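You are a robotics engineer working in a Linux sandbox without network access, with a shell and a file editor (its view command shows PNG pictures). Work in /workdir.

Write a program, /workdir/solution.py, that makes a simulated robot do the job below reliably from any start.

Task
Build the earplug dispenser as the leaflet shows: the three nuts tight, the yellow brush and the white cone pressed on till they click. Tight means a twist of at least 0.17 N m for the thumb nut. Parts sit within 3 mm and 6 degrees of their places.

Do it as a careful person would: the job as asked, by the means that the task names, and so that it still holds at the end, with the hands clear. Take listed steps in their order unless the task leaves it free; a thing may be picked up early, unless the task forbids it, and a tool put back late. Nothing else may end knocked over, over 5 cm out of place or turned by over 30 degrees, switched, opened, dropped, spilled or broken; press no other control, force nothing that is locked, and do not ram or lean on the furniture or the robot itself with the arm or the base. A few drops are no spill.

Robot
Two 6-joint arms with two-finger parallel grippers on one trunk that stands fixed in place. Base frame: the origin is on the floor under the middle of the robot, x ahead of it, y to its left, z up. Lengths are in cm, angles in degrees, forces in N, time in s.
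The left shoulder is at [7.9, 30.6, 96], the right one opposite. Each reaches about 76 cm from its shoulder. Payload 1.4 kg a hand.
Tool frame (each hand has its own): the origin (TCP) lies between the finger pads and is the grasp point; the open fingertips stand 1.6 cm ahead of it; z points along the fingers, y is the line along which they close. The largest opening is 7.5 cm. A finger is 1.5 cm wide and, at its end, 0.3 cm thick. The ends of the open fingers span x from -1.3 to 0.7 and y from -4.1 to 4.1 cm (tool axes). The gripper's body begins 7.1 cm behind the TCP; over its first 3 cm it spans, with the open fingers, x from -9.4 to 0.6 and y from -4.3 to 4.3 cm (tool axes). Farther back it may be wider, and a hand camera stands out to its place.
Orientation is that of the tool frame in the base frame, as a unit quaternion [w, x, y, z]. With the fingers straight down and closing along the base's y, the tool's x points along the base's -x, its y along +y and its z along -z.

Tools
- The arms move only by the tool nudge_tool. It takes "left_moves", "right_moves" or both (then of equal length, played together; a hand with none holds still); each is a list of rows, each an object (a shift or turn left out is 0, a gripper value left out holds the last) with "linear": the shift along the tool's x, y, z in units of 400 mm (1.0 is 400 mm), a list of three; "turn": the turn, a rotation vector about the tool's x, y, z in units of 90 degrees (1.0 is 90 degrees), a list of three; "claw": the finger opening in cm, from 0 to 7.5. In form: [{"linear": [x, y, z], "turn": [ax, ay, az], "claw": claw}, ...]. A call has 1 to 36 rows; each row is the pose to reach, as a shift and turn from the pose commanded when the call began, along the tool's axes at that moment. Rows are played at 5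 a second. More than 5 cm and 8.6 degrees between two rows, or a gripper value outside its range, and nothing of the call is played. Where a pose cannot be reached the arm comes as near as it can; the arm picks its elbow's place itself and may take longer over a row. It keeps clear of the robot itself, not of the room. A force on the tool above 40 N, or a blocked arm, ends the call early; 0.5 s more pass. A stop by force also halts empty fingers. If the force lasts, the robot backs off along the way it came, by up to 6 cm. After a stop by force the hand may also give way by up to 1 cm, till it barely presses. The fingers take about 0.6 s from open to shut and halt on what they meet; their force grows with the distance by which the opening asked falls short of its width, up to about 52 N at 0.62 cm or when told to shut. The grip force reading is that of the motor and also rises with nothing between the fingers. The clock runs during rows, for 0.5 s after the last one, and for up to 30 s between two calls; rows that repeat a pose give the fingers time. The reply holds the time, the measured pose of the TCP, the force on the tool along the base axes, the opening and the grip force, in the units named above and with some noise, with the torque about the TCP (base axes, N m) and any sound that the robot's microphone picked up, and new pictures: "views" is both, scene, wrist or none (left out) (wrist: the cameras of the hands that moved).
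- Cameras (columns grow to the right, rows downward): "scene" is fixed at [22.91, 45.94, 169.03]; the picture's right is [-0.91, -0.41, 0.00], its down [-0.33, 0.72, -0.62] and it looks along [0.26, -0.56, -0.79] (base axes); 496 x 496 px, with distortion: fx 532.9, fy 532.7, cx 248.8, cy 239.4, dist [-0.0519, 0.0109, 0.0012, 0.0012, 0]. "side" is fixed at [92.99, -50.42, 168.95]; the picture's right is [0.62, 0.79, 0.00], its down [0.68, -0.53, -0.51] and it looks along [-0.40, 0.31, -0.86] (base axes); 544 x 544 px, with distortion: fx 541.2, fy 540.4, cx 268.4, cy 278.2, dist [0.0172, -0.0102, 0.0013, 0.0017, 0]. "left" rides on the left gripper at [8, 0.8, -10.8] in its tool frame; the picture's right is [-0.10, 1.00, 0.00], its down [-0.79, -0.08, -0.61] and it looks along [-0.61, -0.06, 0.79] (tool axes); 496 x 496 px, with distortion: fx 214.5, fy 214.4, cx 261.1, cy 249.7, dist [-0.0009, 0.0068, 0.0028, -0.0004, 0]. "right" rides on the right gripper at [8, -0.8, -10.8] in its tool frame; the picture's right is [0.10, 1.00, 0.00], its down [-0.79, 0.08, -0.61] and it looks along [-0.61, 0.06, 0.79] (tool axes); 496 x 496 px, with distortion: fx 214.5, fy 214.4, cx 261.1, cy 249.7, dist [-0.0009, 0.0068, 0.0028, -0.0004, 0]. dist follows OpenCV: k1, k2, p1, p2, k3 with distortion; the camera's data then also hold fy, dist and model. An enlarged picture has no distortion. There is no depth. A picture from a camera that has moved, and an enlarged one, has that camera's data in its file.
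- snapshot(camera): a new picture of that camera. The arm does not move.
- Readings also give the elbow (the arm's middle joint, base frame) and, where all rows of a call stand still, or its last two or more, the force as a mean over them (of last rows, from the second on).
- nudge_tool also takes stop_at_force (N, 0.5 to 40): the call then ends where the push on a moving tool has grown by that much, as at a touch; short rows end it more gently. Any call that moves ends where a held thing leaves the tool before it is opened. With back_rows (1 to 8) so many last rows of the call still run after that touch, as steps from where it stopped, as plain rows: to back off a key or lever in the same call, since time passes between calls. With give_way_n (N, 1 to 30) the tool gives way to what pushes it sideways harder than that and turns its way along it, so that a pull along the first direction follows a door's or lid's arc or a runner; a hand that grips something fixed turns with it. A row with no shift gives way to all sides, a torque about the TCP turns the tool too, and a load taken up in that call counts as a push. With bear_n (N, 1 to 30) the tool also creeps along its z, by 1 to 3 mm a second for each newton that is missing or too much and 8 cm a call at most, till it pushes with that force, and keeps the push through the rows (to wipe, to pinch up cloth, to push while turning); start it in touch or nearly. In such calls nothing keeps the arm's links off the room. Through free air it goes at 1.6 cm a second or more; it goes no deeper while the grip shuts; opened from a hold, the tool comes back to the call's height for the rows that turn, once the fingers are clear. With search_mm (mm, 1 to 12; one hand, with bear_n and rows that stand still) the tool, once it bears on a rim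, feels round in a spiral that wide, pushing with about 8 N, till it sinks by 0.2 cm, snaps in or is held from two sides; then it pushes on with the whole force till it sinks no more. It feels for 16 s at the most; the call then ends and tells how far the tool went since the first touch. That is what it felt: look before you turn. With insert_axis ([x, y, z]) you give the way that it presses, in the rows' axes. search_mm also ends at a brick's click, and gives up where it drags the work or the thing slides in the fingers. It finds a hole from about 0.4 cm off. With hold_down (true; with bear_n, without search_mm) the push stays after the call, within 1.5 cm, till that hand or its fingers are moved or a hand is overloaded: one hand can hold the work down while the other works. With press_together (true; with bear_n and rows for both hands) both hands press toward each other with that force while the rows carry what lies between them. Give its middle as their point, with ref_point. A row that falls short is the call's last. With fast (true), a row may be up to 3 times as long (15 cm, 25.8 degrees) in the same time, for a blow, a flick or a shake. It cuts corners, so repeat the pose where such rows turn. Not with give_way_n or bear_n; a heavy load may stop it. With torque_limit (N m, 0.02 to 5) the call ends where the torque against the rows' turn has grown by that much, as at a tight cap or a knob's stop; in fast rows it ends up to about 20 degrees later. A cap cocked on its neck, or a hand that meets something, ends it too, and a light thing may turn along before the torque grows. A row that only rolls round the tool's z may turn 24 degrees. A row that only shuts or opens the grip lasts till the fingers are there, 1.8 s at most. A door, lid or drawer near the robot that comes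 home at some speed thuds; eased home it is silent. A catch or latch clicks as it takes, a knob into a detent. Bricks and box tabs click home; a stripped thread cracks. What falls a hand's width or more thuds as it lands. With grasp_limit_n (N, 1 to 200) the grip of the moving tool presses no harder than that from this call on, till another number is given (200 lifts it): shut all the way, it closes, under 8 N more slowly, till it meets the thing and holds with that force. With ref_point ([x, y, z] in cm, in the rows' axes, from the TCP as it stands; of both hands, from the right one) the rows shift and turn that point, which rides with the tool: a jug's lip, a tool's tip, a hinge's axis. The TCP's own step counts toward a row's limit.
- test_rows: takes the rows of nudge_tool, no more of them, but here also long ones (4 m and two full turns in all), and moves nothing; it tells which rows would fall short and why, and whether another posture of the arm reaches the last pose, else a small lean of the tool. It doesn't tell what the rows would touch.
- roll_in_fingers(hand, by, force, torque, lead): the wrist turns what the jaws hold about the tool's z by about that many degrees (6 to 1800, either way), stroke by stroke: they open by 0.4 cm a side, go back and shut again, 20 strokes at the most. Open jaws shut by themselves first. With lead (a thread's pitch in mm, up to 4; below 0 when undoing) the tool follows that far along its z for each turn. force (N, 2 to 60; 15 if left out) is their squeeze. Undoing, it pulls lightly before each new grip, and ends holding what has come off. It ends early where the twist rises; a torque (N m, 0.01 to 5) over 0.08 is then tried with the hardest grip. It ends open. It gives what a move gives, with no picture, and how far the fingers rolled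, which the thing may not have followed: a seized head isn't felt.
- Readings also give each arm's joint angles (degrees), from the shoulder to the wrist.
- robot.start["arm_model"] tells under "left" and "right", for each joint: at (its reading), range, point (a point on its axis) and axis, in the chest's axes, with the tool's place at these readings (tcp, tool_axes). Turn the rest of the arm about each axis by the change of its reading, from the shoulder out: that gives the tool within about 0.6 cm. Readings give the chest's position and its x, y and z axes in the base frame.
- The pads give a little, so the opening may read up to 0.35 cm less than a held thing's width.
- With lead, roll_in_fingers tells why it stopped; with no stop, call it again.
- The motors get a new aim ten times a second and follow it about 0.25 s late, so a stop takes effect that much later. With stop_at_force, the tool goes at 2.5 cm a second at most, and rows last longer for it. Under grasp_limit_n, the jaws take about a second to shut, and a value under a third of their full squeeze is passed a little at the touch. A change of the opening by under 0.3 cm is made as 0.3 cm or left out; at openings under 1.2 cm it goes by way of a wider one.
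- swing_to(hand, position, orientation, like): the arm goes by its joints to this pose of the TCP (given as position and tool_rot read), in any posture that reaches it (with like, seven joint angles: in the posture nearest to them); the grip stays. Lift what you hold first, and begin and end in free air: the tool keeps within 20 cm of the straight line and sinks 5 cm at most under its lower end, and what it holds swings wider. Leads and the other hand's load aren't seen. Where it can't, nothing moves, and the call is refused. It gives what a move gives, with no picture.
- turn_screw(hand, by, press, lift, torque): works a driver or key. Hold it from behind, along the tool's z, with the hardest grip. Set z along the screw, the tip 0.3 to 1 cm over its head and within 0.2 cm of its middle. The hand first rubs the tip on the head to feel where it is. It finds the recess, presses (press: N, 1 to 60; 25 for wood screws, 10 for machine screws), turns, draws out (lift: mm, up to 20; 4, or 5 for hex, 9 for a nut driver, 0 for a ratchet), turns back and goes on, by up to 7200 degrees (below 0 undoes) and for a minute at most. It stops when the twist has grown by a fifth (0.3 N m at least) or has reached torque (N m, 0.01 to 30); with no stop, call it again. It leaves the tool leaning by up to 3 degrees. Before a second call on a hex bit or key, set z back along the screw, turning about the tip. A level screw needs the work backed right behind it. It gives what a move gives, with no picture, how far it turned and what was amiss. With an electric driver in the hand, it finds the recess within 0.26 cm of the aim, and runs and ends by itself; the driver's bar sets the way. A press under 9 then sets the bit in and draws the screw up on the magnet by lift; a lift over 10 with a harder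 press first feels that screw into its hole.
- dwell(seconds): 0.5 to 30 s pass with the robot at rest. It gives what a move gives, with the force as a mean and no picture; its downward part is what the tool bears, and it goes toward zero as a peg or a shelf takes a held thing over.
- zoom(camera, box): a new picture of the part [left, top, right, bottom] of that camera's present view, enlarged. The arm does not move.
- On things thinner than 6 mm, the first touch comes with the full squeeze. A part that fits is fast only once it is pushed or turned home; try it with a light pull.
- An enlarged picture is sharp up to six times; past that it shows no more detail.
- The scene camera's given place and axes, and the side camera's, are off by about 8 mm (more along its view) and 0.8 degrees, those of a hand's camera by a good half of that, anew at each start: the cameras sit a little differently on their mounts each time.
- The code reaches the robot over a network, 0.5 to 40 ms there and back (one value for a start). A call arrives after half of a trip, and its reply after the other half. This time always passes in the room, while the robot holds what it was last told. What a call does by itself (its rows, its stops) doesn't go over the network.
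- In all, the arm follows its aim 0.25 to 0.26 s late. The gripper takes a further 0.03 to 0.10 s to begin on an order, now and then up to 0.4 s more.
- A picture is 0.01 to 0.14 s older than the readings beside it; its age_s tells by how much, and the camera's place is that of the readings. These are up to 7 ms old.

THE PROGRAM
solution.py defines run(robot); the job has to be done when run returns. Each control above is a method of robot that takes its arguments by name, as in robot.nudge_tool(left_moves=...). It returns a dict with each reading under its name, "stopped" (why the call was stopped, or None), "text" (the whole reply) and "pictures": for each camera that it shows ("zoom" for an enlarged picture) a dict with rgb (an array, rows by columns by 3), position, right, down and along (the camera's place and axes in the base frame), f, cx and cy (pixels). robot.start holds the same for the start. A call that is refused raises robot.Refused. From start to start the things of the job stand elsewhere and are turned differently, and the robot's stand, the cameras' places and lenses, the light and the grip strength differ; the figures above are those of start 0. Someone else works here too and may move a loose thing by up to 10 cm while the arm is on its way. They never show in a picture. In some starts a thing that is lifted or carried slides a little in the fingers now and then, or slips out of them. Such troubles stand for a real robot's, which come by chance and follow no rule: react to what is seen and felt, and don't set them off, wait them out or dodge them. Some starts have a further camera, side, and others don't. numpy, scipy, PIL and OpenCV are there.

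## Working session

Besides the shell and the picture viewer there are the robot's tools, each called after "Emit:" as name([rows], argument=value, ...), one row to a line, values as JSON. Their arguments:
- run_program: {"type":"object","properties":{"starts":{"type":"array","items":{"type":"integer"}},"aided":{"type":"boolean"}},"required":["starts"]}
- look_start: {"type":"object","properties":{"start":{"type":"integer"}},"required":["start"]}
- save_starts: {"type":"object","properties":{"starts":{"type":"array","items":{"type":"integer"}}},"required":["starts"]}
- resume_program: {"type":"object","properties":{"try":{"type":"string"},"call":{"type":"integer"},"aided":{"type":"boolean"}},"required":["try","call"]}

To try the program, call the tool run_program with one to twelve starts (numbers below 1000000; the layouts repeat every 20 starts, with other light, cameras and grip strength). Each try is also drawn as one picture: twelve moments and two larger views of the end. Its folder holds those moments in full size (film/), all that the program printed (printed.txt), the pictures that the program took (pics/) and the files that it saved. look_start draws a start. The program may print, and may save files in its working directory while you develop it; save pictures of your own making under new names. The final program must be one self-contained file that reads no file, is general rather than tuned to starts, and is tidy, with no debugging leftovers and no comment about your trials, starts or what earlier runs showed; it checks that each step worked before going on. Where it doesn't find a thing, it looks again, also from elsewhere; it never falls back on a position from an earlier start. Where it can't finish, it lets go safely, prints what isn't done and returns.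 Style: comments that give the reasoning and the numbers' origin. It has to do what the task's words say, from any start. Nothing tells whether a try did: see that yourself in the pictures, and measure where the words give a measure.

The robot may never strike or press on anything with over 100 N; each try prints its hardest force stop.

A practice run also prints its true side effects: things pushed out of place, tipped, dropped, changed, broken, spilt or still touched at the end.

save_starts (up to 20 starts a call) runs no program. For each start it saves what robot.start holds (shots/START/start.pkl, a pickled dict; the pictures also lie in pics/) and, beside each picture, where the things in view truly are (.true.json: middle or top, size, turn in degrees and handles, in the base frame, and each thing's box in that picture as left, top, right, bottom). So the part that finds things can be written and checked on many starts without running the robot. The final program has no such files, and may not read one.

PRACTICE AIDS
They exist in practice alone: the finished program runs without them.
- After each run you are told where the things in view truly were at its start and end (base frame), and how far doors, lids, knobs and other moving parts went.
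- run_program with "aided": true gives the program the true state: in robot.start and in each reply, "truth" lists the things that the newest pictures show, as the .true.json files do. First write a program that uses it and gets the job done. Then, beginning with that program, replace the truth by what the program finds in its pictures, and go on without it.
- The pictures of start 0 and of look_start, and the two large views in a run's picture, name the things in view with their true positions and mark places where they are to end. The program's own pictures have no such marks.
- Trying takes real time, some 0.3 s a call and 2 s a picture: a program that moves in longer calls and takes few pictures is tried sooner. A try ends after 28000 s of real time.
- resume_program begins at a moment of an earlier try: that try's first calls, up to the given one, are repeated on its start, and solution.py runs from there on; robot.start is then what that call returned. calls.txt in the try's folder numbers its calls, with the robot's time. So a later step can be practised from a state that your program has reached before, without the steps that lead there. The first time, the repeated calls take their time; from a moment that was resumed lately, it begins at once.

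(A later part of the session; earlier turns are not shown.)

```bash
cd /workdir && cat src/f_room.py src/g_plan.py
```

```text
# ---------------------------------------------------------------- room for the hand
# Everything stands on the table and is reached from above, so a map of heights tells all:
# a hand that is above it is free, and so is its way straight up.

CELL = 0.125
CORNER = np.array([-32.0, -64.0])
MARGINS = (0.13, 0.38, 1.0)  # kept sideways: the fingers keep one, the rest of the hand the next
CRUISE = 9.0  # long moves pass over the tallest loose part, wherever someone may have put it


@lru_cache(None)
def bare_heights():
    cells = np.stack(np.meshgrid(np.arange(512), np.arange(1024), indexing="ij"), -1) * CELL + CORNER
    x, y = cells[..., 0], cells[..., 1]
    heights = np.where(x < -25.5, -12, ground(cells))
    # Behind the board leans the leaflet; beside it lie other people's things.
    behind = np.where(np.abs(y) < 26, 16.0, 21.0)
    return np.maximum(heights, np.where(x > behind, (3 * (x - behind)).clip(0, 30), -12)).astype(np.float32)


@lru_cache(None)
def skin(shape):
    """Points all over a shape, nowhere farther apart than the smaller margin."""
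    points = [shape.points]
    for solid in shape.solids:
        low, high = solid.table[:, 0].min(0), solid.table[:, 0].max(0)
        grid = np.stack(np.meshgrid(*[np.linspace(a, b, int((b - a) / 0.16) + 2) for a, b in zip(low, high)]), -1)
        grid = grid.reshape(-1, 3)
        points.append(grid[np.abs(solid.distance(grid) + 0.1) < 0.12])
    return np.concatenate(points)


@lru_cache(None)
def finger_points(closed, opened):
    """Points along the edges of the room that the fingers sweep between two openings."""
    # At each z: the x of the slanted edge, and how far the inner and the outer face stand back.
    table = np.array([(-6.6, -9.3, 0.35, 2.5), (-5.3, -9.3, 0.35, 2.5), (-4, -6, 0.27, 2.0), (-0.87, -2.9, 0.07, 0.7),
                      (0.18, -1.95, 0, 0.53), (1.6, -0.65, 0, 0.32)])
    levels = np.r_[np.arange(1.6, -1, -0.4), np.arange(-1.4, -6.7, -0.65)]
    back, inner, outer = [np.interp(levels, table[:, 0], column) for column in table.T[1:]]
    inner, outer = inner + closed / 2, outer + opened / 2
    return np.concatenate([np.c_[0.52 + a * (back - 0.52), side * (inner + b * (outer - inner)), levels] for side in (-1, 1)
                           for a, b in ((0, 0), (0, 0.5), (0, 1), (0.5, 1), (1, 1), (1, 0.5), (1, 0))])


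# The rail, the motors' barrel, the block on it, the camera's bar and the camera.
BODY_POINTS = np.array(
    [*product(np.linspace(-9.4, 0.6, 7), np.linspace(-4.3, 4.3, 6), [-7.1]),
     *product((-9.4, 0.6), np.linspace(-4.3, 4.3, 6), [-9.0]),
     *[3.1 * heading(a) + (-4.4, 0, z) for a in range(0, 360, 45) for z in np.arange(-10.5, -21, -2)],
     *product([-9.2], (-1.2, 1.2), (-10.5, -12)),
     *product(np.arange(0, 8, 1.5), [0], [-11.7]),
     *[(x, y, z) for y in (-1.8, -0.6, 0.6, 1.8) for x, z in ((7.2, -11.3), (8.85, -10.1), (10.35, -12.2))]])

SIGHT_LINE = np.linspace((8, 0, -10.8), PAD, 30)[:26]  # from the camera nearly to the pads


class Relief:
    """The heights of all that stands on the table, spread sideways by each of the margins."""

    def __init__(self, bodies):
        heights = bare_heights().copy()
        for body in bodies:
            if body.shape is not BOARD:
                points = apply(body.T, skin(body.shape))
                np.maximum.at(heights, self.cells(points), points[:, 2])
        self.maps = [cv2.dilate(heights, cv2.getStructuringElement(cv2.MORPH_ELLIPSE, (int(2 * margin / CELL) + 1,) * 2))
                     for margin in MARGINS]

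    @staticmethod
    def cells(points):
        return tuple(((points[..., k] - np.float32(CORNER[k])) / CELL + 0.5).astype(np.int32).clip(0, size - 1)
                     for k, size in enumerate((512, 1024)))

    def depth(self, frames, points, margin=2):
        """By how much each of the frames must rise for these points of it to be free."""
        depths = []
        for some in np.array_split(frames.astype(np.float32), len(frames) // 1000 + 1):
            placed = (some[:, :3, :3] @ points.T.astype(np.float32) + some[:, :3, 3:]).transpose(0, 2, 1)
            depths.append((self.maps[margin][self.cells(placed)] - placed[..., 2]).max(1))
        return np.concatenate(depths)

    def fits(self, hands, width, gap, margin):
        """Which of the hands have room to open by a gap: 1.5 mm under the fingers, 4 mm under the rest."""
        return ((self.depth(hands, finger_points(width, width + gap), margin) < -0.15)
                & (self.depth(hands, BODY_POINTS, margin + 1) < -0.4))

    def route(self, arm, goal, opening):
        """Joint angles from where the arm is to a goal: straight up, over all that is in the way, and down."""
        ends = difference(forward(goal), forward(arm.angles))
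        count = int(norm(ends[:3]) + norm(goal - arm.angles) / 5) + 3
        hands = arm.shoulder @ np.array([forward(q) for q in np.linspace(arm.angles, goal, count)])
        points = [finger_points(*sorted((round(arm.opening, 1), round(opening, 1)))), BODY_POINTS]
        if arm.held:
            points.append(apply(arm.grip, arm.held.shape.points))
        points = np.concatenate(points)
        rise = self.depth(hands, points) + 1.5
        if norm(ends[:2]) > 6 or norm(ends[3:]) > 20:
            rise = np.maximum(rise, CRUISE - (hands[:, 2, :3] @ points.T).min(1) - hands[:, 2, 3])
        apart = np.abs(np.subtract.outer(np.arange(count), np.arange(count)))
        rise = (rise - 0.6 * (apart - 1).clip(0)).max(1).clip(0)
        way = ([moved(hands[0], UP * h) for h in np.arange(0, rise[0], 1.5)]
               + [moved(hand, UP * h) for hand, h in zip(hands, rise)]
               + [moved(hands[-1], UP * h) for h in np.arange(0, rise[-1], 1.5)[::-1]])
        return arm.solve(np.array(way))[0].clip(LOW, HIGH)


# ---------------------------------------------------------------- planning grasps
# The jaws always close across a part's axis. A grasp has to suit both the place where the part
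# lies and the place where it goes; where none does, the part is set down on the board between
# two grasps, which also hands it from one arm to the other. Costs are plain numbers: about 1
# for something that is a little awkward.

REGRASP = 4.0
CONTACTS = [(PAD, 0.0), (np.array([0.15, 0, 1.25]), 0.6), (np.array([-0.3, 0, 1.25]), 0.6)]
ROOMS = [(1.6, 1, 0.0), (0.8, 1, 0.5), (0.4, 0, 2.5)]  # how much wider than a part the jaws open, margin, cost
SPUN = np.array([pose(R=rot(UP * spin)) for spin in range(0, 360, 5)])


@lru_cache(None)
def grasps(kind):
    """Poses of the tool in a part's frame, and the cost of each."""
    points, found = np.r_[finger_points(kind.width + 0.6, kind.width + 0.7), BODY_POINTS], []
    tilts = np.arange(-30, 83, 4) if kind.keyed else np.r_[-180:180:4, 46:63:4]  # far off, each degree counts
    across = pose(R=rot(UP * 90))  # the only way to take the card
    spins = SPUN[:kind.spins // 5] if kind.keyed and kind is not CARD else [across]
    # A wall is taken where it crosses the fingers, which is farther back the flatter they lie.
    contacts = CONTACTS + [(np.array([0.15, 0, z]), 0.6) for z in (0.5, 0.0) if kind is TUBE]
    for tilt, (contact, cost), height, offset in product(tilts, contacts, kind.heights, {kind.offset, -kind.offset}):
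        R = attitude(0, tilt)
        grasp = pose((0, offset, height) - R @ contact, R)
        if kind.shape.distance(apply(across @ grasp, points)).min() > 0.08:
            found += [(spin @ grasp, cost + 0.3 * kind.heights.index(height)) for spin in spins]
    return tuple(map(np.array, zip(*found)))


def aliases(kind, T):
    """The poses in which a part stands as it does at T."""
    same = SPUN[::kind.spins // 5] if kind.keyed else SPUN
    if kind.flips:
        same = np.r_[same, same @ pose(UP * kind.height, rot((180, 0, 0)))]
    return T @ same


def raised(T, height):
    return pose(UP * height) @ T


def trunk_clearance(arm, hands):
    """How far each hand is from where the robot refuses to go. Balls, box and post were fitted to test_rows' answers."""
    balls = np.array([(0, 0, 0, 6), (9, 0, -11, 4), (-4.4, 4, -8, 6), (-4.4, -4, -8, 6), (-4.4, 0, -16.6, 6)])
    placed = pose(SHOULDERS[arm.side]) @ inv(arm.shoulder) @ hands @ np.c_[balls[:, :3], np.ones(len(balls))].T
    x, y, z = placed[..., 0, :], np.abs(placed[..., 1, :]), placed[..., 2, :]
    trunk, post = norm(np.array([x - 14, y - 40, z - 88]).clip(0), axis=0), np.hypot(x - 6, y - 30) - 3
    return (np.minimum(trunk, post) - balls[:, 3]).min(-1)


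def strain(arm, hands):
    """The cost of reaching each hand: a stretched arm lands less exactly, and joints need some play left."""
    q, beyond = arm.solve(hands)
    left, clearance = np.minimum(q - LOW, HIGH - q).min(-1), trunk_clearance(arm, hands)
    cost = (((beyond + 7.3) / 5).clip(0) ** 2 + (1.7 * beyond + 2.7).clip(0) ** 2 + ((15 - left) / 12).clip(0) ** 2
            + ((5 - clearance) / 2).clip(0) ** 2 + (q[..., 4] / 75) ** 2 + (q[..., 5] / 150) ** 2)
    return np.where((beyond < -0.15) & (left > 2) & (clearance > 1.5), cost, np.inf)


def hold_costs(arm, kind, options, relief, lift):
    """For each grasp and each of these poses: the cost of holding a part there and of lifting it."""
    hands = options @ grasps(kind)[0][:, None]
    cost = np.full(hands.shape[:2], np.inf)
    some = hands[..., 2, 2] < 0.1
    cost[some] = strain(arm, hands[some])
    some = np.isfinite(cost)
    cost[some] += np.where(relief.depth(hands[some], BODY_POINTS[-12:], 1) < 0, 0, np.inf)  # the camera rules out most
    some = np.isfinite(cost)
    hands = hands[some]
    cramped = np.full(len(hands), np.inf)
    for gap, margin, price in ROOMS:
        rest = np.isinf(cramped)
        cramped[rest] = np.where(relief.fits(hands[rest], kind.width, gap, margin), price, np.inf)
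    cost[some] = (np.maximum(cost[some], strain(arm, raised(hands, lift))) + cramped
                  + 0.6 * (2 + relief.depth(hands, BODY_POINTS)).clip(0, 2)
                  + 2.5 * relief.depth(raised(hands, lift - 2.5), SIGHT_LINE, 0).clip(0, 1))
    return cost


def holds(arm, kind, options, relief, lift=4.0, extra=0.0):
    """For each grasp: the least cost of holding a part at one of these poses, and that pose."""
    cost = hold_costs(arm, kind, options, relief, lift) + extra
    return cost.min(1), options[cost.argmin(1)]


def resting_places(kind, relief, count):
    """Poses on free parts of the board in which a part can be set down."""
    clear = kind.size + 0.6
    cells = np.array([(x, y, 0.0) for x in range(-18, 10) for y in range(-36, 37)])
    cells = cells[within(cells, BOARD_X, BOARD_Y, -clear)]
    disc = np.array([r * heading(a) for r in np.linspace(0, clear, 6) for a in range(0, 360, 15)])
    cells = cells[relief.depth(poses(cells, np.eye(3)), disc) < 0.05]
    return spaced(cells, count) if len(cells) else []


def picks(arm, part, relief):
    """As holds, where a part lies. A small one may be taken with sloping jaws, which right it as they close."""
    kind, options = part.kind, aliases(part.kind, part.T)
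    cost, starts = holds(arm, kind, options, relief)
    if cost.min() > 2 and kind.size < 2.6 and not kind.keyed:
        for slope in (-7, 7, -14, 14, -21, 21):
            lean = pose(UP * kind.heights[0], rot((0, slope, 0))) @ pose(-UP * kind.heights[0])
            other, leaning = holds(arm, kind, options @ lean, relief, extra=(slope / 9) ** 2)
            better = other < cost
            cost[better], starts[better] = other[better], leaning[better]
    return cost, starts


class Leg:
    """One carry: an arm takes a part with the grasp that is best for the pick and for what lies ahead."""

    def __init__(self, arm, part, pick, ahead):
        self.arm, self.part, self.ahead = arm, part, ahead
        k = (pick[0] + ahead[0]).argmin()
        self.cost, self.grasp = pick[0][k] + ahead[0][k], grasps(part.kind)[0][k]
        self.start, self.goal, self.last = pick[1][k], ahead[1][k].copy(), ahead[2][k]


def plan(bench, parts, place, spoilt=()):
    """The first leg of the cheapest way to bring one of these like parts to its place on the base."""
    kind, relief, place = parts[0].kind, bench.relief(), bench.base.T @ pose(place)
    tools, base = grasps(kind)
    for tool in spoilt:  # a grasp like one that went wrong costs more
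        base = base + 1.5 * np.exp(-(norm(tools[:, :3, 2] - tool[:3, 2], axis=1) / 0.2) ** 2)
    goals = np.concatenate([aliases(kind, raised(place, h)) for h in np.unique(np.linspace(0, kind.fall, 4))])
    # For each arm and grasp: the cost of all that is still to do, where the leg ends and whether it is the last.
    ahead = {}
    for arm in bench.arms:
        cost, ends = holds(arm, kind, goals, relief, kind.entry + 1.5, 0.4 * ((goals @ (*kind.middle, 1))[:, 2]
                                                                             - apply(place, kind.middle)[2]))
        if kind in (BRUSH, CONE):  # the steeper the fingers, the less a hard push bends the wrist
            cost += 3 * (1 + tools[:, 2, 2])
        ahead[arm] = (2 * cost + base, ends, np.ones(len(base), bool))
    ways = [(arm, part, picks(arm, part, room)) for part in parts for room in [bench.relief(part)] for arm in bench.arms]
    stops = []
    for regrasps in range(4):
        best = min((Leg(arm, part, pick, ahead[arm]) for arm, part, pick in ways), key=lambda leg: leg.cost)
        least = min(rest.min() for rest, _, _ in ahead.values()) + min(pick[0].min() for _, _, pick in ways)
        if best.cost <= least + REGRASP * (2 * regrasps + 1) or regrasps == 3:
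            return best
        if regrasps < 2:  # upright places first; lying ones only where those don't help
            room = bench.relief(best.part if len(parts) == 1 else None)
            for tilt in kind.rests[1:] if regrasps else [0]:
                yaws = range(0, 180 if kind.flips else 360, 30) if tilt else range(0, kind.spins if kind.keyed else 1, 45)
                for spot, yaw in product(resting_places(kind, room, 12 if tilt or kind.keyed else 20), yaws):
                    R = rot(UP * yaw) @ rot((0, tilt, 0))
                    T = pose(spot - UP * (kind.corners @ R[2]).min(), R)
                    stops.append({arm: holds(arm, kind, aliases(kind, T), room) for arm in bench.arms})
        values = [REGRASP + min((stop[arm][0] + ahead[arm][0]).min() for arm in bench.arms) for stop in stops]
        for (stop, value), arm in product(zip(stops, values), bench.arms):
            rest, ends, last = ahead[arm]
            total = stop[arm][0] + base + value
            better = total < rest
            rest[better], ends[better], last[better] = total[better], stop[arm][1][better], False


def widest_sweep(arm, T, relief):
    """The worth and the hands of the longest easy stroke that turns a nut at T clockwise."""
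    tools, base = grasps(NUT)
    options = (T @ SPUN)[::-1]
    costs, hands = hold_costs(arm, NUT, options, relief, 1.5), options @ tools[:, None]
    some = np.isfinite(costs)
    costs[some] += np.where((relief.depth(hands[some], BODY_POINTS) > -0.8) | (strain(arm, hands[some]) > 2), np.inf, 0)
    # The fingertips cover the nut's head and no more, which keeps them off the collar beside it.
    costs[np.abs(tools[:, 2] @ (0.5, 0, 1.6, 1) - 0.75) > 0.12] = np.inf
    costs = np.tile(costs, 2)
    best = (-np.inf, None)
    for tool, price, row in zip(tools, base, costs):
        for run in np.split(np.arange(len(row)), np.flatnonzero(np.diff(row < 4)) + 1):
            worth = (1 - row[run] / 6).sum() * (1 - price / 3)
            if worth > best[0]:
                best = (worth, options[run[1:-1] % len(options)] @ tool)
    return best
```

```bash
cd /workdir && cat src/h_look.py src/i_job.py
```

```text
# ---------------------------------------------------------------- the bench: what is where

PARKED = {"left": np.array([30.0, -15, 15, 75, 0, 0]), "right": np.array([-30.0, -15, 15, 75, 0, 0])}


def parked(arm):
    return norm(arm.angles - PARKED[arm.side]) < 12


class Bench:
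    """The two arms and all that is known to stand on the table."""

    def __init__(self, robot):
        self.robot = robot
        self.fixed = [Body(name, shape, np.eye(4)) for name, shape in (("board", BOARD), ("holders", HOLDERS), ("pegs", PEGS))]
        self.base = Body("base", BASE, np.eye(4))
        self.loose, self.built = [Part(kind, pose(place)) for kind, place in LAID.items()], [self.base]
        for _ in range(3):
            pictures = [robot.zoom(camera=name, box=[0, 0, *whole["rgb"].shape[1::-1]])["pictures"]["zoom"]
                        for name, whole in robot.start["pictures"].items()]
            match, world = find_board([View(picture, Camera(camera_pose(picture))) for picture in pictures], self.bodies)
            if match > 0.3:  # one clear view of the board gives twice that
                break
            back = [{"linear": [0, 0, -0.12]}]  # from higher up the hands' cameras see more
            robot.nudge_tool(left_moves=back, right_moves=back)
        else:
            raise Trouble("the board is not to be seen")
        self.sure = True  # whether the last look found its landmarks
        self.arms = [Arm(robot, side, inv(world)) for side in ("right", "left")]

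    @property
    def bodies(self):
        return self.fixed + self.built + self.loose

    def relief(self, without=None):
        return Relief([body for body in self.bodies if body is not without])

    def place_base(self, T):
        """Take the base, and with it all that is built, to stand at T."""
        Free(self.built, np.eye(6)).move(difference(T, self.base.T))

    def travel(self, arm, goal, opening=None):
        """Take an arm to a hand's pose or to joint angles, with the other arm out of its way."""
        for other in self.arms:
            if other is not arm and np.shape(goal) == (4, 4) and not parked(other):
                self.travel(other, PARKED[other.side])
        if np.shape(goal) == (4, 4):
            goal = arm.solve(goal)[0].clip(LOW, HIGH)
        path = self.relief(arm.held).route(arm, goal, arm.opening if opening is None else opening)
        rows = paced(path, 3.0 if arm.held else 4.0)
        # The fingers keep their opening till they have risen clear of what they stood beside.
        claws = [opening if k >= min(6, len(rows) // 2) else None for k in range(len(rows) + 3)]
        return arm.follow(rows, claws, clear=True)

    def viewpoint(self, arm, target, distance, slant, skew, lead):
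        """The hand's pose from which its camera sees a target, lead degrees off the picture's middle, clear of the fingers.

        The view slants from the vertical as asked, or more where the arm would else be stretched."""
        x, y, _ = target - arm.shoulder[:3, 3]
        azimuth = np.degrees(np.arctan2(y, x)) + skew
        for tilt in range(slant, 78, 3):
            R = attitude(azimuth, tilt + lead - angle(arm.seat[:3, 2], UP))
            hand = pose(target - distance * attitude(azimuth, tilt)[:, 2] - R @ arm.seat[:3, 3], R)
            if arm.solve(hand)[1] < -2.5:
                break
        return hand

    def seat_camera(self, arm):
        """Learn how the camera sits on its hand from its view of the fingers, against the bright table."""
        foot = arm.shoulder[:3, 3] * (1, 1, 0)
        out = (-13, -22 if arm.side == "right" else 22, 0) - foot
        self.travel(arm, self.viewpoint(arm, foot + min(norm(out), 41) * unit(out), 28, 25, 0, 0), 7)
        views = []
        for opening in (7, 4, 0.8):
            arm.claw(opening)
            blockers = [Body("fingers", fingers(arm.opening), np.eye(4)), Body("palm", PALM, np.eye(4))]
            views.append(arm.picture(Camera(arm.seat, blockers), 120, 170, 280))
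        free = Free([view.camera for view in views], arm.spread[SEAT, SEAT])
        locate([(view, view.camera.blockers[0]) for view in views], free, [], 0.6)
        arm.learn(np.eye(36)[SEAT], free)

    def look(self, arm, spots=(), tiles=(), marks=None, drift=0.0):
        """Take a whole picture and enlarged ones, and learn from the landmarks in them where the camera is.

        The base lies loose on the board. With drift (cm) it may have slid, and takes its share of what the fit finds."""
        camera, rates = arm.camera(), arm.camera_rates()
        marks = self.built if drift else marks or self.fixed + self.built
        others = list(dict.fromkeys(self.bodies + marks))
        slides = drift * np.eye(6)[:, [0, 1, 5]] * (1, 1, 7)
        sways = -slides
        sways[:3, 2] = np.radians(np.cross(sways[3:, 2], camera.T[:3, 3] - self.base.T[:3, 3]))
        free = Free([camera, *camera.blockers] + [arm.held] * bool(arm.held),
                    rates @ arm.spread @ rates.T + sways @ sways.T + doubt(0.01, 0.02))
        views = [arm.picture(camera, 0, 0, 496)]
        first = locate(list(product(views, marks)), free, others, 0.55, tries=2)
        views += [arm.close_up(camera, points) for points in spots] + [arm.picture(camera, *tile) for tile in tiles]
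        share = fit(list(product(views, marks)), free, others, (6, 4, 2, 2))
        note("look", arm.side, first, share, free.surprise, difference(free.T, free.start), views=views, bodies=others)
        self.sure = share > 0.25 + 0.002 * free.surprise ** 2
        if self.sure:
            arm.learn(rates, free)
            slid = slides @ sways.T @ free.stiffness @ difference(free.T, free.start)
            self.place_base(moved(self.base.T, slid[:3], slid[3:]))
        free.move(difference(arm.hand @ arm.seat, free.T))
        if drift and not self.sure:
            raise Trouble("the base is not where it was seen")
        return views


# ---------------------------------------------------------------- looking for parts

SURVEY = {"right": [((-11, -34, 0), -10), ((-11, -12, 0), 15), ((-10, 10, 0), -15)],
          "left": [((-10, 12, 0), 15), ((-11, 32, 0), 15), ((-10, 38, 0), -25)]}
TILES = [(left, top, 176) for top in (0, 140) for left in (0, 160, 320)]
SCATTERED = [LID, NUT, SHORT, BRUSH, CONE, LONG, TUBE]  # the easiest to tell come first


class Searching(Bench):
    """Keeping the list of loose parts complete."""

    def lookout(self, arm, points, options, but=None):
        """The cost and the hand's pose of the best view of some points. Earlier options of viewpoint are preferred."""
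        hands = np.array([self.viewpoint(arm, points.mean(0), *option) for option in product(*options)])
        free = self.relief().depth(hands, np.r_[finger_points(0, 7.5), BODY_POINTS]) < -2
        hidden = [np.any([body.hides(points + 0.2 * UP, eye) for body in self.bodies if body is not but], 0).mean()
                  for eye in (hands @ arm.seat)[:, :3, 3]]
        cost = strain(arm, hands).clip(0, 50) + np.linspace(0, 1.8, len(hands)) + 5 * np.array(hidden) + 100 * ~free
        return cost.min(), hands[cost.argmin()]

    def scan(self, arm, hand, target, spots=(), tiles=()):
        self.travel(arm, hand, 7)
        views = self.look(arm, spots, tiles, self.fixed + self.built + [part for part in self.loose if part.kind.keyed])
        return Scan(stitched(views[1:]), 0.9 * norm(views[0].camera.T[:3, 3] - target), wood_tint(views[0]), self.bodies)

    def around(self, point, radius):
        """Scans of a round patch from two sides."""
        ring, scans = point + radius * np.array([heading(a) for a in range(0, 360, 45)]), []
        for skews in ((-25, -8), (25, 8)):
            options = ((23 + radius, 30 + radius), (30, 41, 52), skews, [10 + radius])
            ways = [(*self.lookout(arm, np.array([point + UP]), options), arm) for arm in self.arms]
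            _, hand, arm = min(ways, key=lambda way: way[0] + norm(way[2].hand[:3, 3] - point) / 30)
            scans.append(self.scan(arm, hand, point, [np.r_[ring, [point + min(radius, 5) * UP]]]))
        return scans

    def missing(self, kind):
        return len(kind.places) - sum(part.kind is kind for part in self.loose + self.built[1:])

    def accept(self, offers, least):
        for score, part in distinct(offers):
            if score > least and self.missing(part.kind) and not any(overlap(part, other) for other in self.loose):
                note("found", part.name, score, part.middle, angle(part.T[:3, 2], UP))
                self.loose.append(part)

    def gather(self, offers):
        """Take missing parts from among these scores and parts. Doubtful ones get a closer look first."""
        checked = []
        for score, part in offers:
            if 0.7 * LIKELY < score < CERTAIN and self.missing(part.kind):
                rivals = sorted([s for s, other in checked if other.kind is part.kind and other not in self.loose])
                if len(rivals) < self.missing(part.kind) or score > 0.75 * rivals[-self.missing(part.kind)]:
                    scans = self.around(part.middle, part.kind.size + 2)
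                    was = score, part.middle
                    score, part = (find_parts([part.kind], scans, self.bodies, part.middle, 2.5) + [(0, part)])[0]
                    note("closer", part.name, *was, score, part.middle, angle(part.T[:3, 2], UP), views=[scans[-1].view], bodies=[part])
            checked.append((score, part))
            self.accept(checked, CERTAIN)
        self.accept(checked, LIKELY)

    def survey(self, kinds, askew=0):
        """Look over the whole table for parts of these kinds."""
        scans = [self.scan(arm, self.viewpoint(arm, np.array(target), 40, 32, skew + askew, 25), target, tiles=TILES)
                 for arm in self.arms for target, skew in SURVEY[arm.side]]
        offers = find_parts(kinds, scans, self.bodies)
        scans.clear()
        self.gather(offers)

    def seek(self, part):
        """Look for a part round the place where it was last seen: on the table, then on what is built."""
        self.loose.remove(part)
        near, wanted = np.r_[part.middle[:2], 0], self.missing(part.kind)
        scans = self.around(near, 14)
        self.gather(find_parts([part.kind], scans, self.bodies, near, 14))
        for plate in self.built[:0:-1]:
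            if plate.kind in DECKS and self.missing(part.kind) == wanted:
                self.accept(find_parts([part.kind], scans, self.bodies, plate.middle, 7, DECKS[plate.kind]), LIKELY)

    def seek_base(self):
        """Find the base anew, wherever on the board it has been pushed."""
        options = ((34, 40), (30, 41), (0, -20, 20), [15])
        _, hand, arm = min(((*self.lookout(arm, self.base.T[None, :3, 3], options), arm) for arm in self.arms),
                           key=lambda way: way[0])
        self.travel(arm, hand, 7)
        views = self.look(arm, marks=self.fixed)
        results = [(0.4, self.base.T)]
        for x, y, yaw in product(range(-9, 10, 3), range(-9, 10, 3), (-20, 0, 20)):
            self.place_base(moved(results[0][1], (x, y, 0), UP * yaw))
            free = Free(self.built, doubt((1.2, 1.2, 0.001), (0.001, 0.001, 8)))
            results.append((locate(list(product(views, self.built)), free, self.built, tries=1), self.base.T))
        self.place_base(max(results, key=lambda result: result[0])[1])
        note("base", difference(self.base.T, np.eye(4)), views=views, bodies=self.bodies)


# ---------------------------------------------------------------- taking and placing

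NEAR_VIEWS = ((19, 23, 28, 34), (35, 45, 55), (0, -25, 25), [12])


def turned(spread, R):
    """A pose's covariance, given along the axes R, along the world's."""
    both = np.kron(np.eye(2), R)
    return both @ spread @ both.T


def extent(part, margin=0.0):
    points = apply(part.T, part.kind.corners)
    return points + margin * unit(points - part.middle)


class Handling(Searching):
    """Moving one part at a time."""

    def refit(self, part, views, shift=0.4, turn=6):
        """Find a part anew near where it is thought to lie. Gives the share of its edges that showed."""
        pairs = list(product(views, [part]))
        spread = doubt((shift, shift, shift / 3), min(turn, 2.5 * turn / part.kind.size))
        share = locate(pairs, Free([part], unspun(spread, part), pose(part.middle)), self.bodies)
        # On level ground it can only lie in a few ways, which settles its height and tilt.
        corners, axis = extent(part), part.T[:3, 2]
        floor = ground(corners) + sum(z for x, y, z in PEDESTALS if norm(part.middle[:2] - (x, y)) < 0.6)
        rests = [*part.kind.rests, 180 * part.kind.flips]
        rest = min(rests, key=lambda tilt: abs(tilt - angle(axis, UP)))
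        level = np.ptp(floor) == 0 and abs(corners[:, 2].min() - floor[0]) < 0.4
        if level and abs(rest - angle(axis, UP)) < 8 and rest % 90 == 0:
            R = swing(axis, rot(rest * unit(np.cross(UP, axis))) @ UP) @ part.T[:3, :3]
            part.T = pose(part.middle - R @ part.kind.middle, R)
            x, y, z = unit(part.middle - views[0].camera.T[:3, 3])  # along this line it looks the same
            part.T = moved(part.T, (floor[0] - extent(part)[:, 2].min()) * np.r_[np.array([x, y]) / min(z, -0.5), 1])
            spread = doubt((0.1, 0.1, 0.05), (0.2, 0.2, 2))
            share = fit(pairs, Free([part], unspun(spread, part), pose(part.middle)), self.bodies)
        note("refit", part.name, share, part.T[:3, 3], angle(part.T[:3, 2], UP), views=views, bodies=self.bodies)
        return share

    def look_at_held(self, arm, spots, drift=0.0):
        """Measure how the held part sits in the fingers."""
        part = arm.held
        views = self.look(arm, spots, drift=drift)
        pairs, results, pad = list(product(views, [part])), [(0.25, arm.hand @ arm.grip)], apply(arm.hand, PAD)
        # The jaws centre it and set it square; along them it may have slid or swung, now and then a long way.
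        for grip, slid, price in ((arm.taken, 0.12, 0), (arm.grip, 0.5, 0.05)):
            part.T = arm.hand @ grip
            spread = turned(doubt((slid, 0.05, slid), (1.5, 25 * slid, 1.5)), arm.hand[:3, :3])
            share = locate(pairs, Free([part], unspun(spread, part), pose(pad)), self.bodies, tries=2)
            results.append((share - price, part.T))
        part.T = max(results, key=lambda result: result[0])[1]
        # Only its size in the picture tells how far off a part is, which is vague for a small one. That is
        # taken to lie where it has slid least, and parts slide up or down more readily than sideways.
        sight, slide = unit(pad - views[0].camera.T[:3, 3]), apply(part.T @ inv(arm.taken), PAD) - pad
        leaning = sight * (1, 1, 0.3)
        farther = leaning @ slide / (leaning @ sight)
        part.T = moved(part.T, -sight * farther * np.clip(2.8 - part.kind.size, 0, 0.9))
        arm.grip = inv(arm.hand) @ part.T
        note("held", part.name, results[1][0], results[2][0], farther, apply(arm.grip, part.kind.middle) - apply(arm.taken, part.kind.middle), difference(arm.grip, arm.taken)[3:], views=views, bodies=self.bodies)
        return views

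    def suits(self, arm, goal):
        """Whether the held part, as it has swung in the fingers, can still be brought to a goal."""
        hands = (goal @ inv(arm.grip))[None]
        return (norm(difference(arm.grip, arm.taken)[3:]) < 10
                or strain(arm, hands)[0] < 10 and self.relief(arm.held).depth(hands, BODY_POINTS, 1)[0] < 0)

    def gap(self, hand, part):
        """How much wider than a part the jaws have room to open there."""
        relief = self.relief(part)
        return next((gap for gap, margin, _ in ROOMS if relief.fits(hand[None], part.kind.width, gap, margin)[0]), ROOMS[-1][0])

    def inspect(self, arm, part, opening=None):
        """Look at a part from above and near by, and find it anew. Gives the share of its edges that showed."""
        self.travel(arm, self.lookout(arm, extent(part), NEAR_VIEWS, part)[1], opening)
        return self.refit(part, self.look(arm, [extent(part, 1.2)])[1:], 0.5, 8)

    def take(self, leg):
        """Pick up the leg's part. Gives the leg as it is after a close look."""
        arm, part, kind = leg.arm, leg.part, leg.part.kind
        hand, wide = np.eye(4), min(kind.width + 3, 7.4)
        for near in range(3):
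            if near:
                hand = leg.start @ leg.grasp
                above = max(extent(part)[:, 2].max() - apply(hand, PAD)[2], 0) + 1.3
                self.travel(arm, raised(hand, above + 2.5), wide)
                if self.relief(part).depth(arm.hand[None], SIGHT_LINE, 0)[0] > 0:
                    break  # something hides it from here, so the first look has to do
                share = self.refit(part, self.look(arm, [extent(part, 0.7)])[1:], 0.15, 3)
            else:
                share = self.inspect(arm, part, wide)
            if share < 0.35:
                raise Gone(f"the {kind.name} is not where it was seen")
            leg = Leg(arm, part, picks(arm, part, self.relief(part)), leg.ahead)
            if np.isinf(leg.cost):
                raise Trouble(f"the {kind.name} can't be reached")
            change = difference(leg.start @ leg.grasp, hand)
            if norm(change[:3]) < 1.5 and norm(change[3:]) < 12:
                break
        hand = leg.start @ leg.grasp
        opening = kind.width + self.gap(hand, part)
        slack = np.diag(1 / np.array([0.13, 0.13, 0.13, 2.5, 2.5, 3]))
        arm.line(raised(hand, above), claw=opening)
        arm.settle(raised(hand, above), PAD, slack / (1 + opening - kind.width))
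        arm.line(hand, 0.6)
        if arm.settle(hand, PAD, slack, 8) > 4:
            raise Trouble(f"the fingers don't get round the {kind.name}")
        arm.claw(0, 6, grasp_limit_n=kind.squeeze)
        note("took", kind.name, arm.side, arm.opening, arm.reply[arm.side + "_grip_force"], difference(arm.hand, hand))
        if not arm.clasps(kind):
            arm.claw(max(opening, min(arm.opening + 0.5, 7.5)))
            raise Gone(f"the fingers missed the {kind.name}")
        # The jaws have drawn the part to their middle and set it square.
        axis = leg.start[:3, 2] * np.sign(leg.start[:3, 2] @ part.T[:3, 2])
        R = swing(part.T[:3, 2], axis) @ part.T[:3, :3]
        part.T = pose(apply(leg.start, kind.middle) - R @ kind.middle, R)
        leg.start, leg.goal = part.T, leg.goal @ inv(leg.start) @ part.T
        miss = difference(inv(arm.hand) @ hand, np.eye(4)) * (1, 0, 1, 0, 1, 0)
        arm.held, arm.clicked = part, False
        arm.grip = arm.taken = pose(miss[:3], rot(miss[3:])) @ inv(hand) @ part.T
        arm.line(raised(arm.hand, 2.5), 0.8)
        return leg

    def align(self, arm, goal, point, height):
        """Bring the held part to where the shoulder alone, lowering it by this height, takes it to a goal."""
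        hand = goal @ inv(arm.grip)
        sink = arm.rates(arm.solve(hand)[0], point)[:3, 1]
        hand = moved(hand, sink * height / sink[2])
        weights = np.diag(1 / np.array([0.05, 0.05, 0.25, 1.5, 1.5, 0.5 if arm.held.kind.spins >= 180 else 3]))
        weights[:2, 2] = -sink[:2] / sink[2] * weights[0, 0]
        if norm(difference(hand, arm.hand)[:3]) > 0.5:
            arm.line(hand, 0.6)
        return arm.settle(hand, apply(arm.grip @ inv(goal), point), weights)

    def engage(self, arm, mouth, tip, depth):
        """Lower the held part till its tip (a point of its own frame) is that deep in the mouth of its guide.

        Where it meets the rim, the wrist bears down lightly and sways sideways while the sinking shoulder
        slides it forward, so it combs the rim for the hole."""
        shoulder, sway = np.eye(6)[[1, 4]]
        for push in range(7):
            miss = apply(arm.held.T, tip) - mouth
            note("sink", miss, arm.reply[arm.side + "_ft_force"])
            if miss[2] < -depth or norm(miss[:2]) > 0.5:
                break
            rates = arm.rates(arm.angles, mouth)[:3]
            if miss[2] > 0.08 and push < 3:
                arm.follow([arm.angles - shoulder * (miss[2] + 0.35) / rates[2, 1]])
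                continue
            centre = arm.rest(arm.q) + arm.effort(arm.q, -1.5 * UP) * (0, 0.5, 0, 1, 1, 1)
            centre += shoulder * friction(arm.q) - sway * (rates[:2, 4] @ miss[:2]) / (rates[:, 4] @ rates[:, 4])
            swings = np.repeat([1, -1, 0.85, -0.7, 0.5], 2) * (1.5 + 0.2 * push)
            arm.send([centre + sway * a - shoulder * 0.025 * k / rates[2, 1] for k, a in enumerate([*swings, 0])])
        return (apply(arm.held.T, tip) - mouth)[2] < -depth

    def insert(self, leg, place):
        """Start the held part on its guide. Gives its pose at the leg's end."""
        arm, part, kind = leg.arm, leg.part, leg.part.kind
        end = inv(self.base.T) @ leg.goal
        start = raised(end, place[2] + kind.entry - apply(end, kind.corners)[:, 2].min())
        tip = apply(inv(start), place + UP * kind.entry)
        guide = next((body for body in self.built[1:] if body.kind is kind.guide), None)
        spots = [np.r_[apply(raised(start, 1), kind.corners), [place + UP * (kind.entry - 1)]]]
        if kind.spins == 360:
            spots = [rod + np.r_[np.eye(3), -np.eye(3)] * 2 for rod in np.array(on_rods(ROD_TOP + 0.5))]

        def frame():
            """The base's frame after a new look, shifted by the play of the part that guides."""
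            views = self.look_at_held(arm, [apply(self.base.T, points) for points in spots], 0.04)
            if not self.suits(arm, self.base.T @ end):
                raise Trouble(f"the {kind.name} has swung in the fingers")
            if not guide:
                return self.base.T
            middle = apply(self.base.T, guide.kind.places[0] + guide.kind.middle)
            guide.T = moved(guide.T, middle - guide.middle)
            fit(list(product(views, [guide])), Free([guide], doubt((0.05, 0.05, 0.02), 0.2)), self.bodies)
            return moved(self.base.T, guide.middle - middle)

        self.travel(arm, raised(self.base.T @ start, 1.5) @ inv(arm.grip))
        T = frame() @ start
        self.align(arm, T, apply(T, tip), 0.5)
        forth = unit((T[:3, 3] - apply(arm.hand, (0, 0, -20))) * (1, 1, 0))
        for short in (0, -0.12, 0.15, -0.25, 0.3) * (3 if kind is CARD else 1):  # the card can't be set down elsewhere
            T = frame() @ start
            mouth = apply(T, tip)
            self.align(arm, moved(T, -short * forth), mouth - short * forth, 0.5)
            depth = min(0.7 * kind.entry, 0.45)
            if self.engage(arm, mouth, tip, depth):
                T = frame()
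                miss = apply(part.T, tip) - apply(T @ start, tip)
                note("engaged", miss)
                if norm(miss[:2]) < 0.55 and miss[2] < 0.1 - depth:
                    return moved(T @ end, miss * (0.7, 0.7, 0))
            arm.line(raised(arm.hand, mouth[2] + 0.6 - apply(part.T, tip)[2]), 0.6)
        raise Trouble(f"the {kind.name} would not go in")

    def lower(self, arm, goal):
        """Slide the held part down to a goal."""
        for push in range(3):
            height = (arm.held.middle - apply(goal, arm.held.kind.middle))[2]
            note("down", height, difference(arm.held.T, goal), arm.reply[arm.side + "_ft_force"])
            if height < 0.15:
                return
            arm.line(raised(goal, -0.1 - 0.15 * push) @ inv(arm.grip), 0.8)

    def set_down(self, arm, goal):
        """Put the held part down and let go of it."""
        part, hand, floor = arm.held, goal @ inv(arm.taken), apply(goal, arm.held.kind.corners)[:, 2].min()
        self.travel(arm, raised(hand, 1.5 + max(floor - apply(hand @ arm.grip, part.kind.corners)[:, 2].min(), 0)))
        self.look_at_held(arm, [extent(part, 0.7)])
        if not self.suits(arm, goal):
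            goal = raised(part.T, floor - extent(part)[:, 2].min())
        hand = goal @ inv(arm.grip)
        arm.line(raised(hand, 0.5), 0.6)
        arm.settle(raised(hand, 0.5), PAD, np.diag(1 / np.array([0.4, 0.4, 0.2, 1, 1, 5])), 3)
        self.lower(arm, raised(goal, -0.1))
        self.let_go(arm)
        part.T = goal

    def let_go(self, arm):
        part = arm.held
        arm.held = None
        arm.send([arm.rest(arm.q)] * 4, [None] + [part.kind.width + self.gap(arm.hand, part)] * 3)
        arm.line(raised(arm.hand, max(extent(part)[:, 2].max() - apply(arm.hand, PAD)[2], 0) + 3), 0.8)
```

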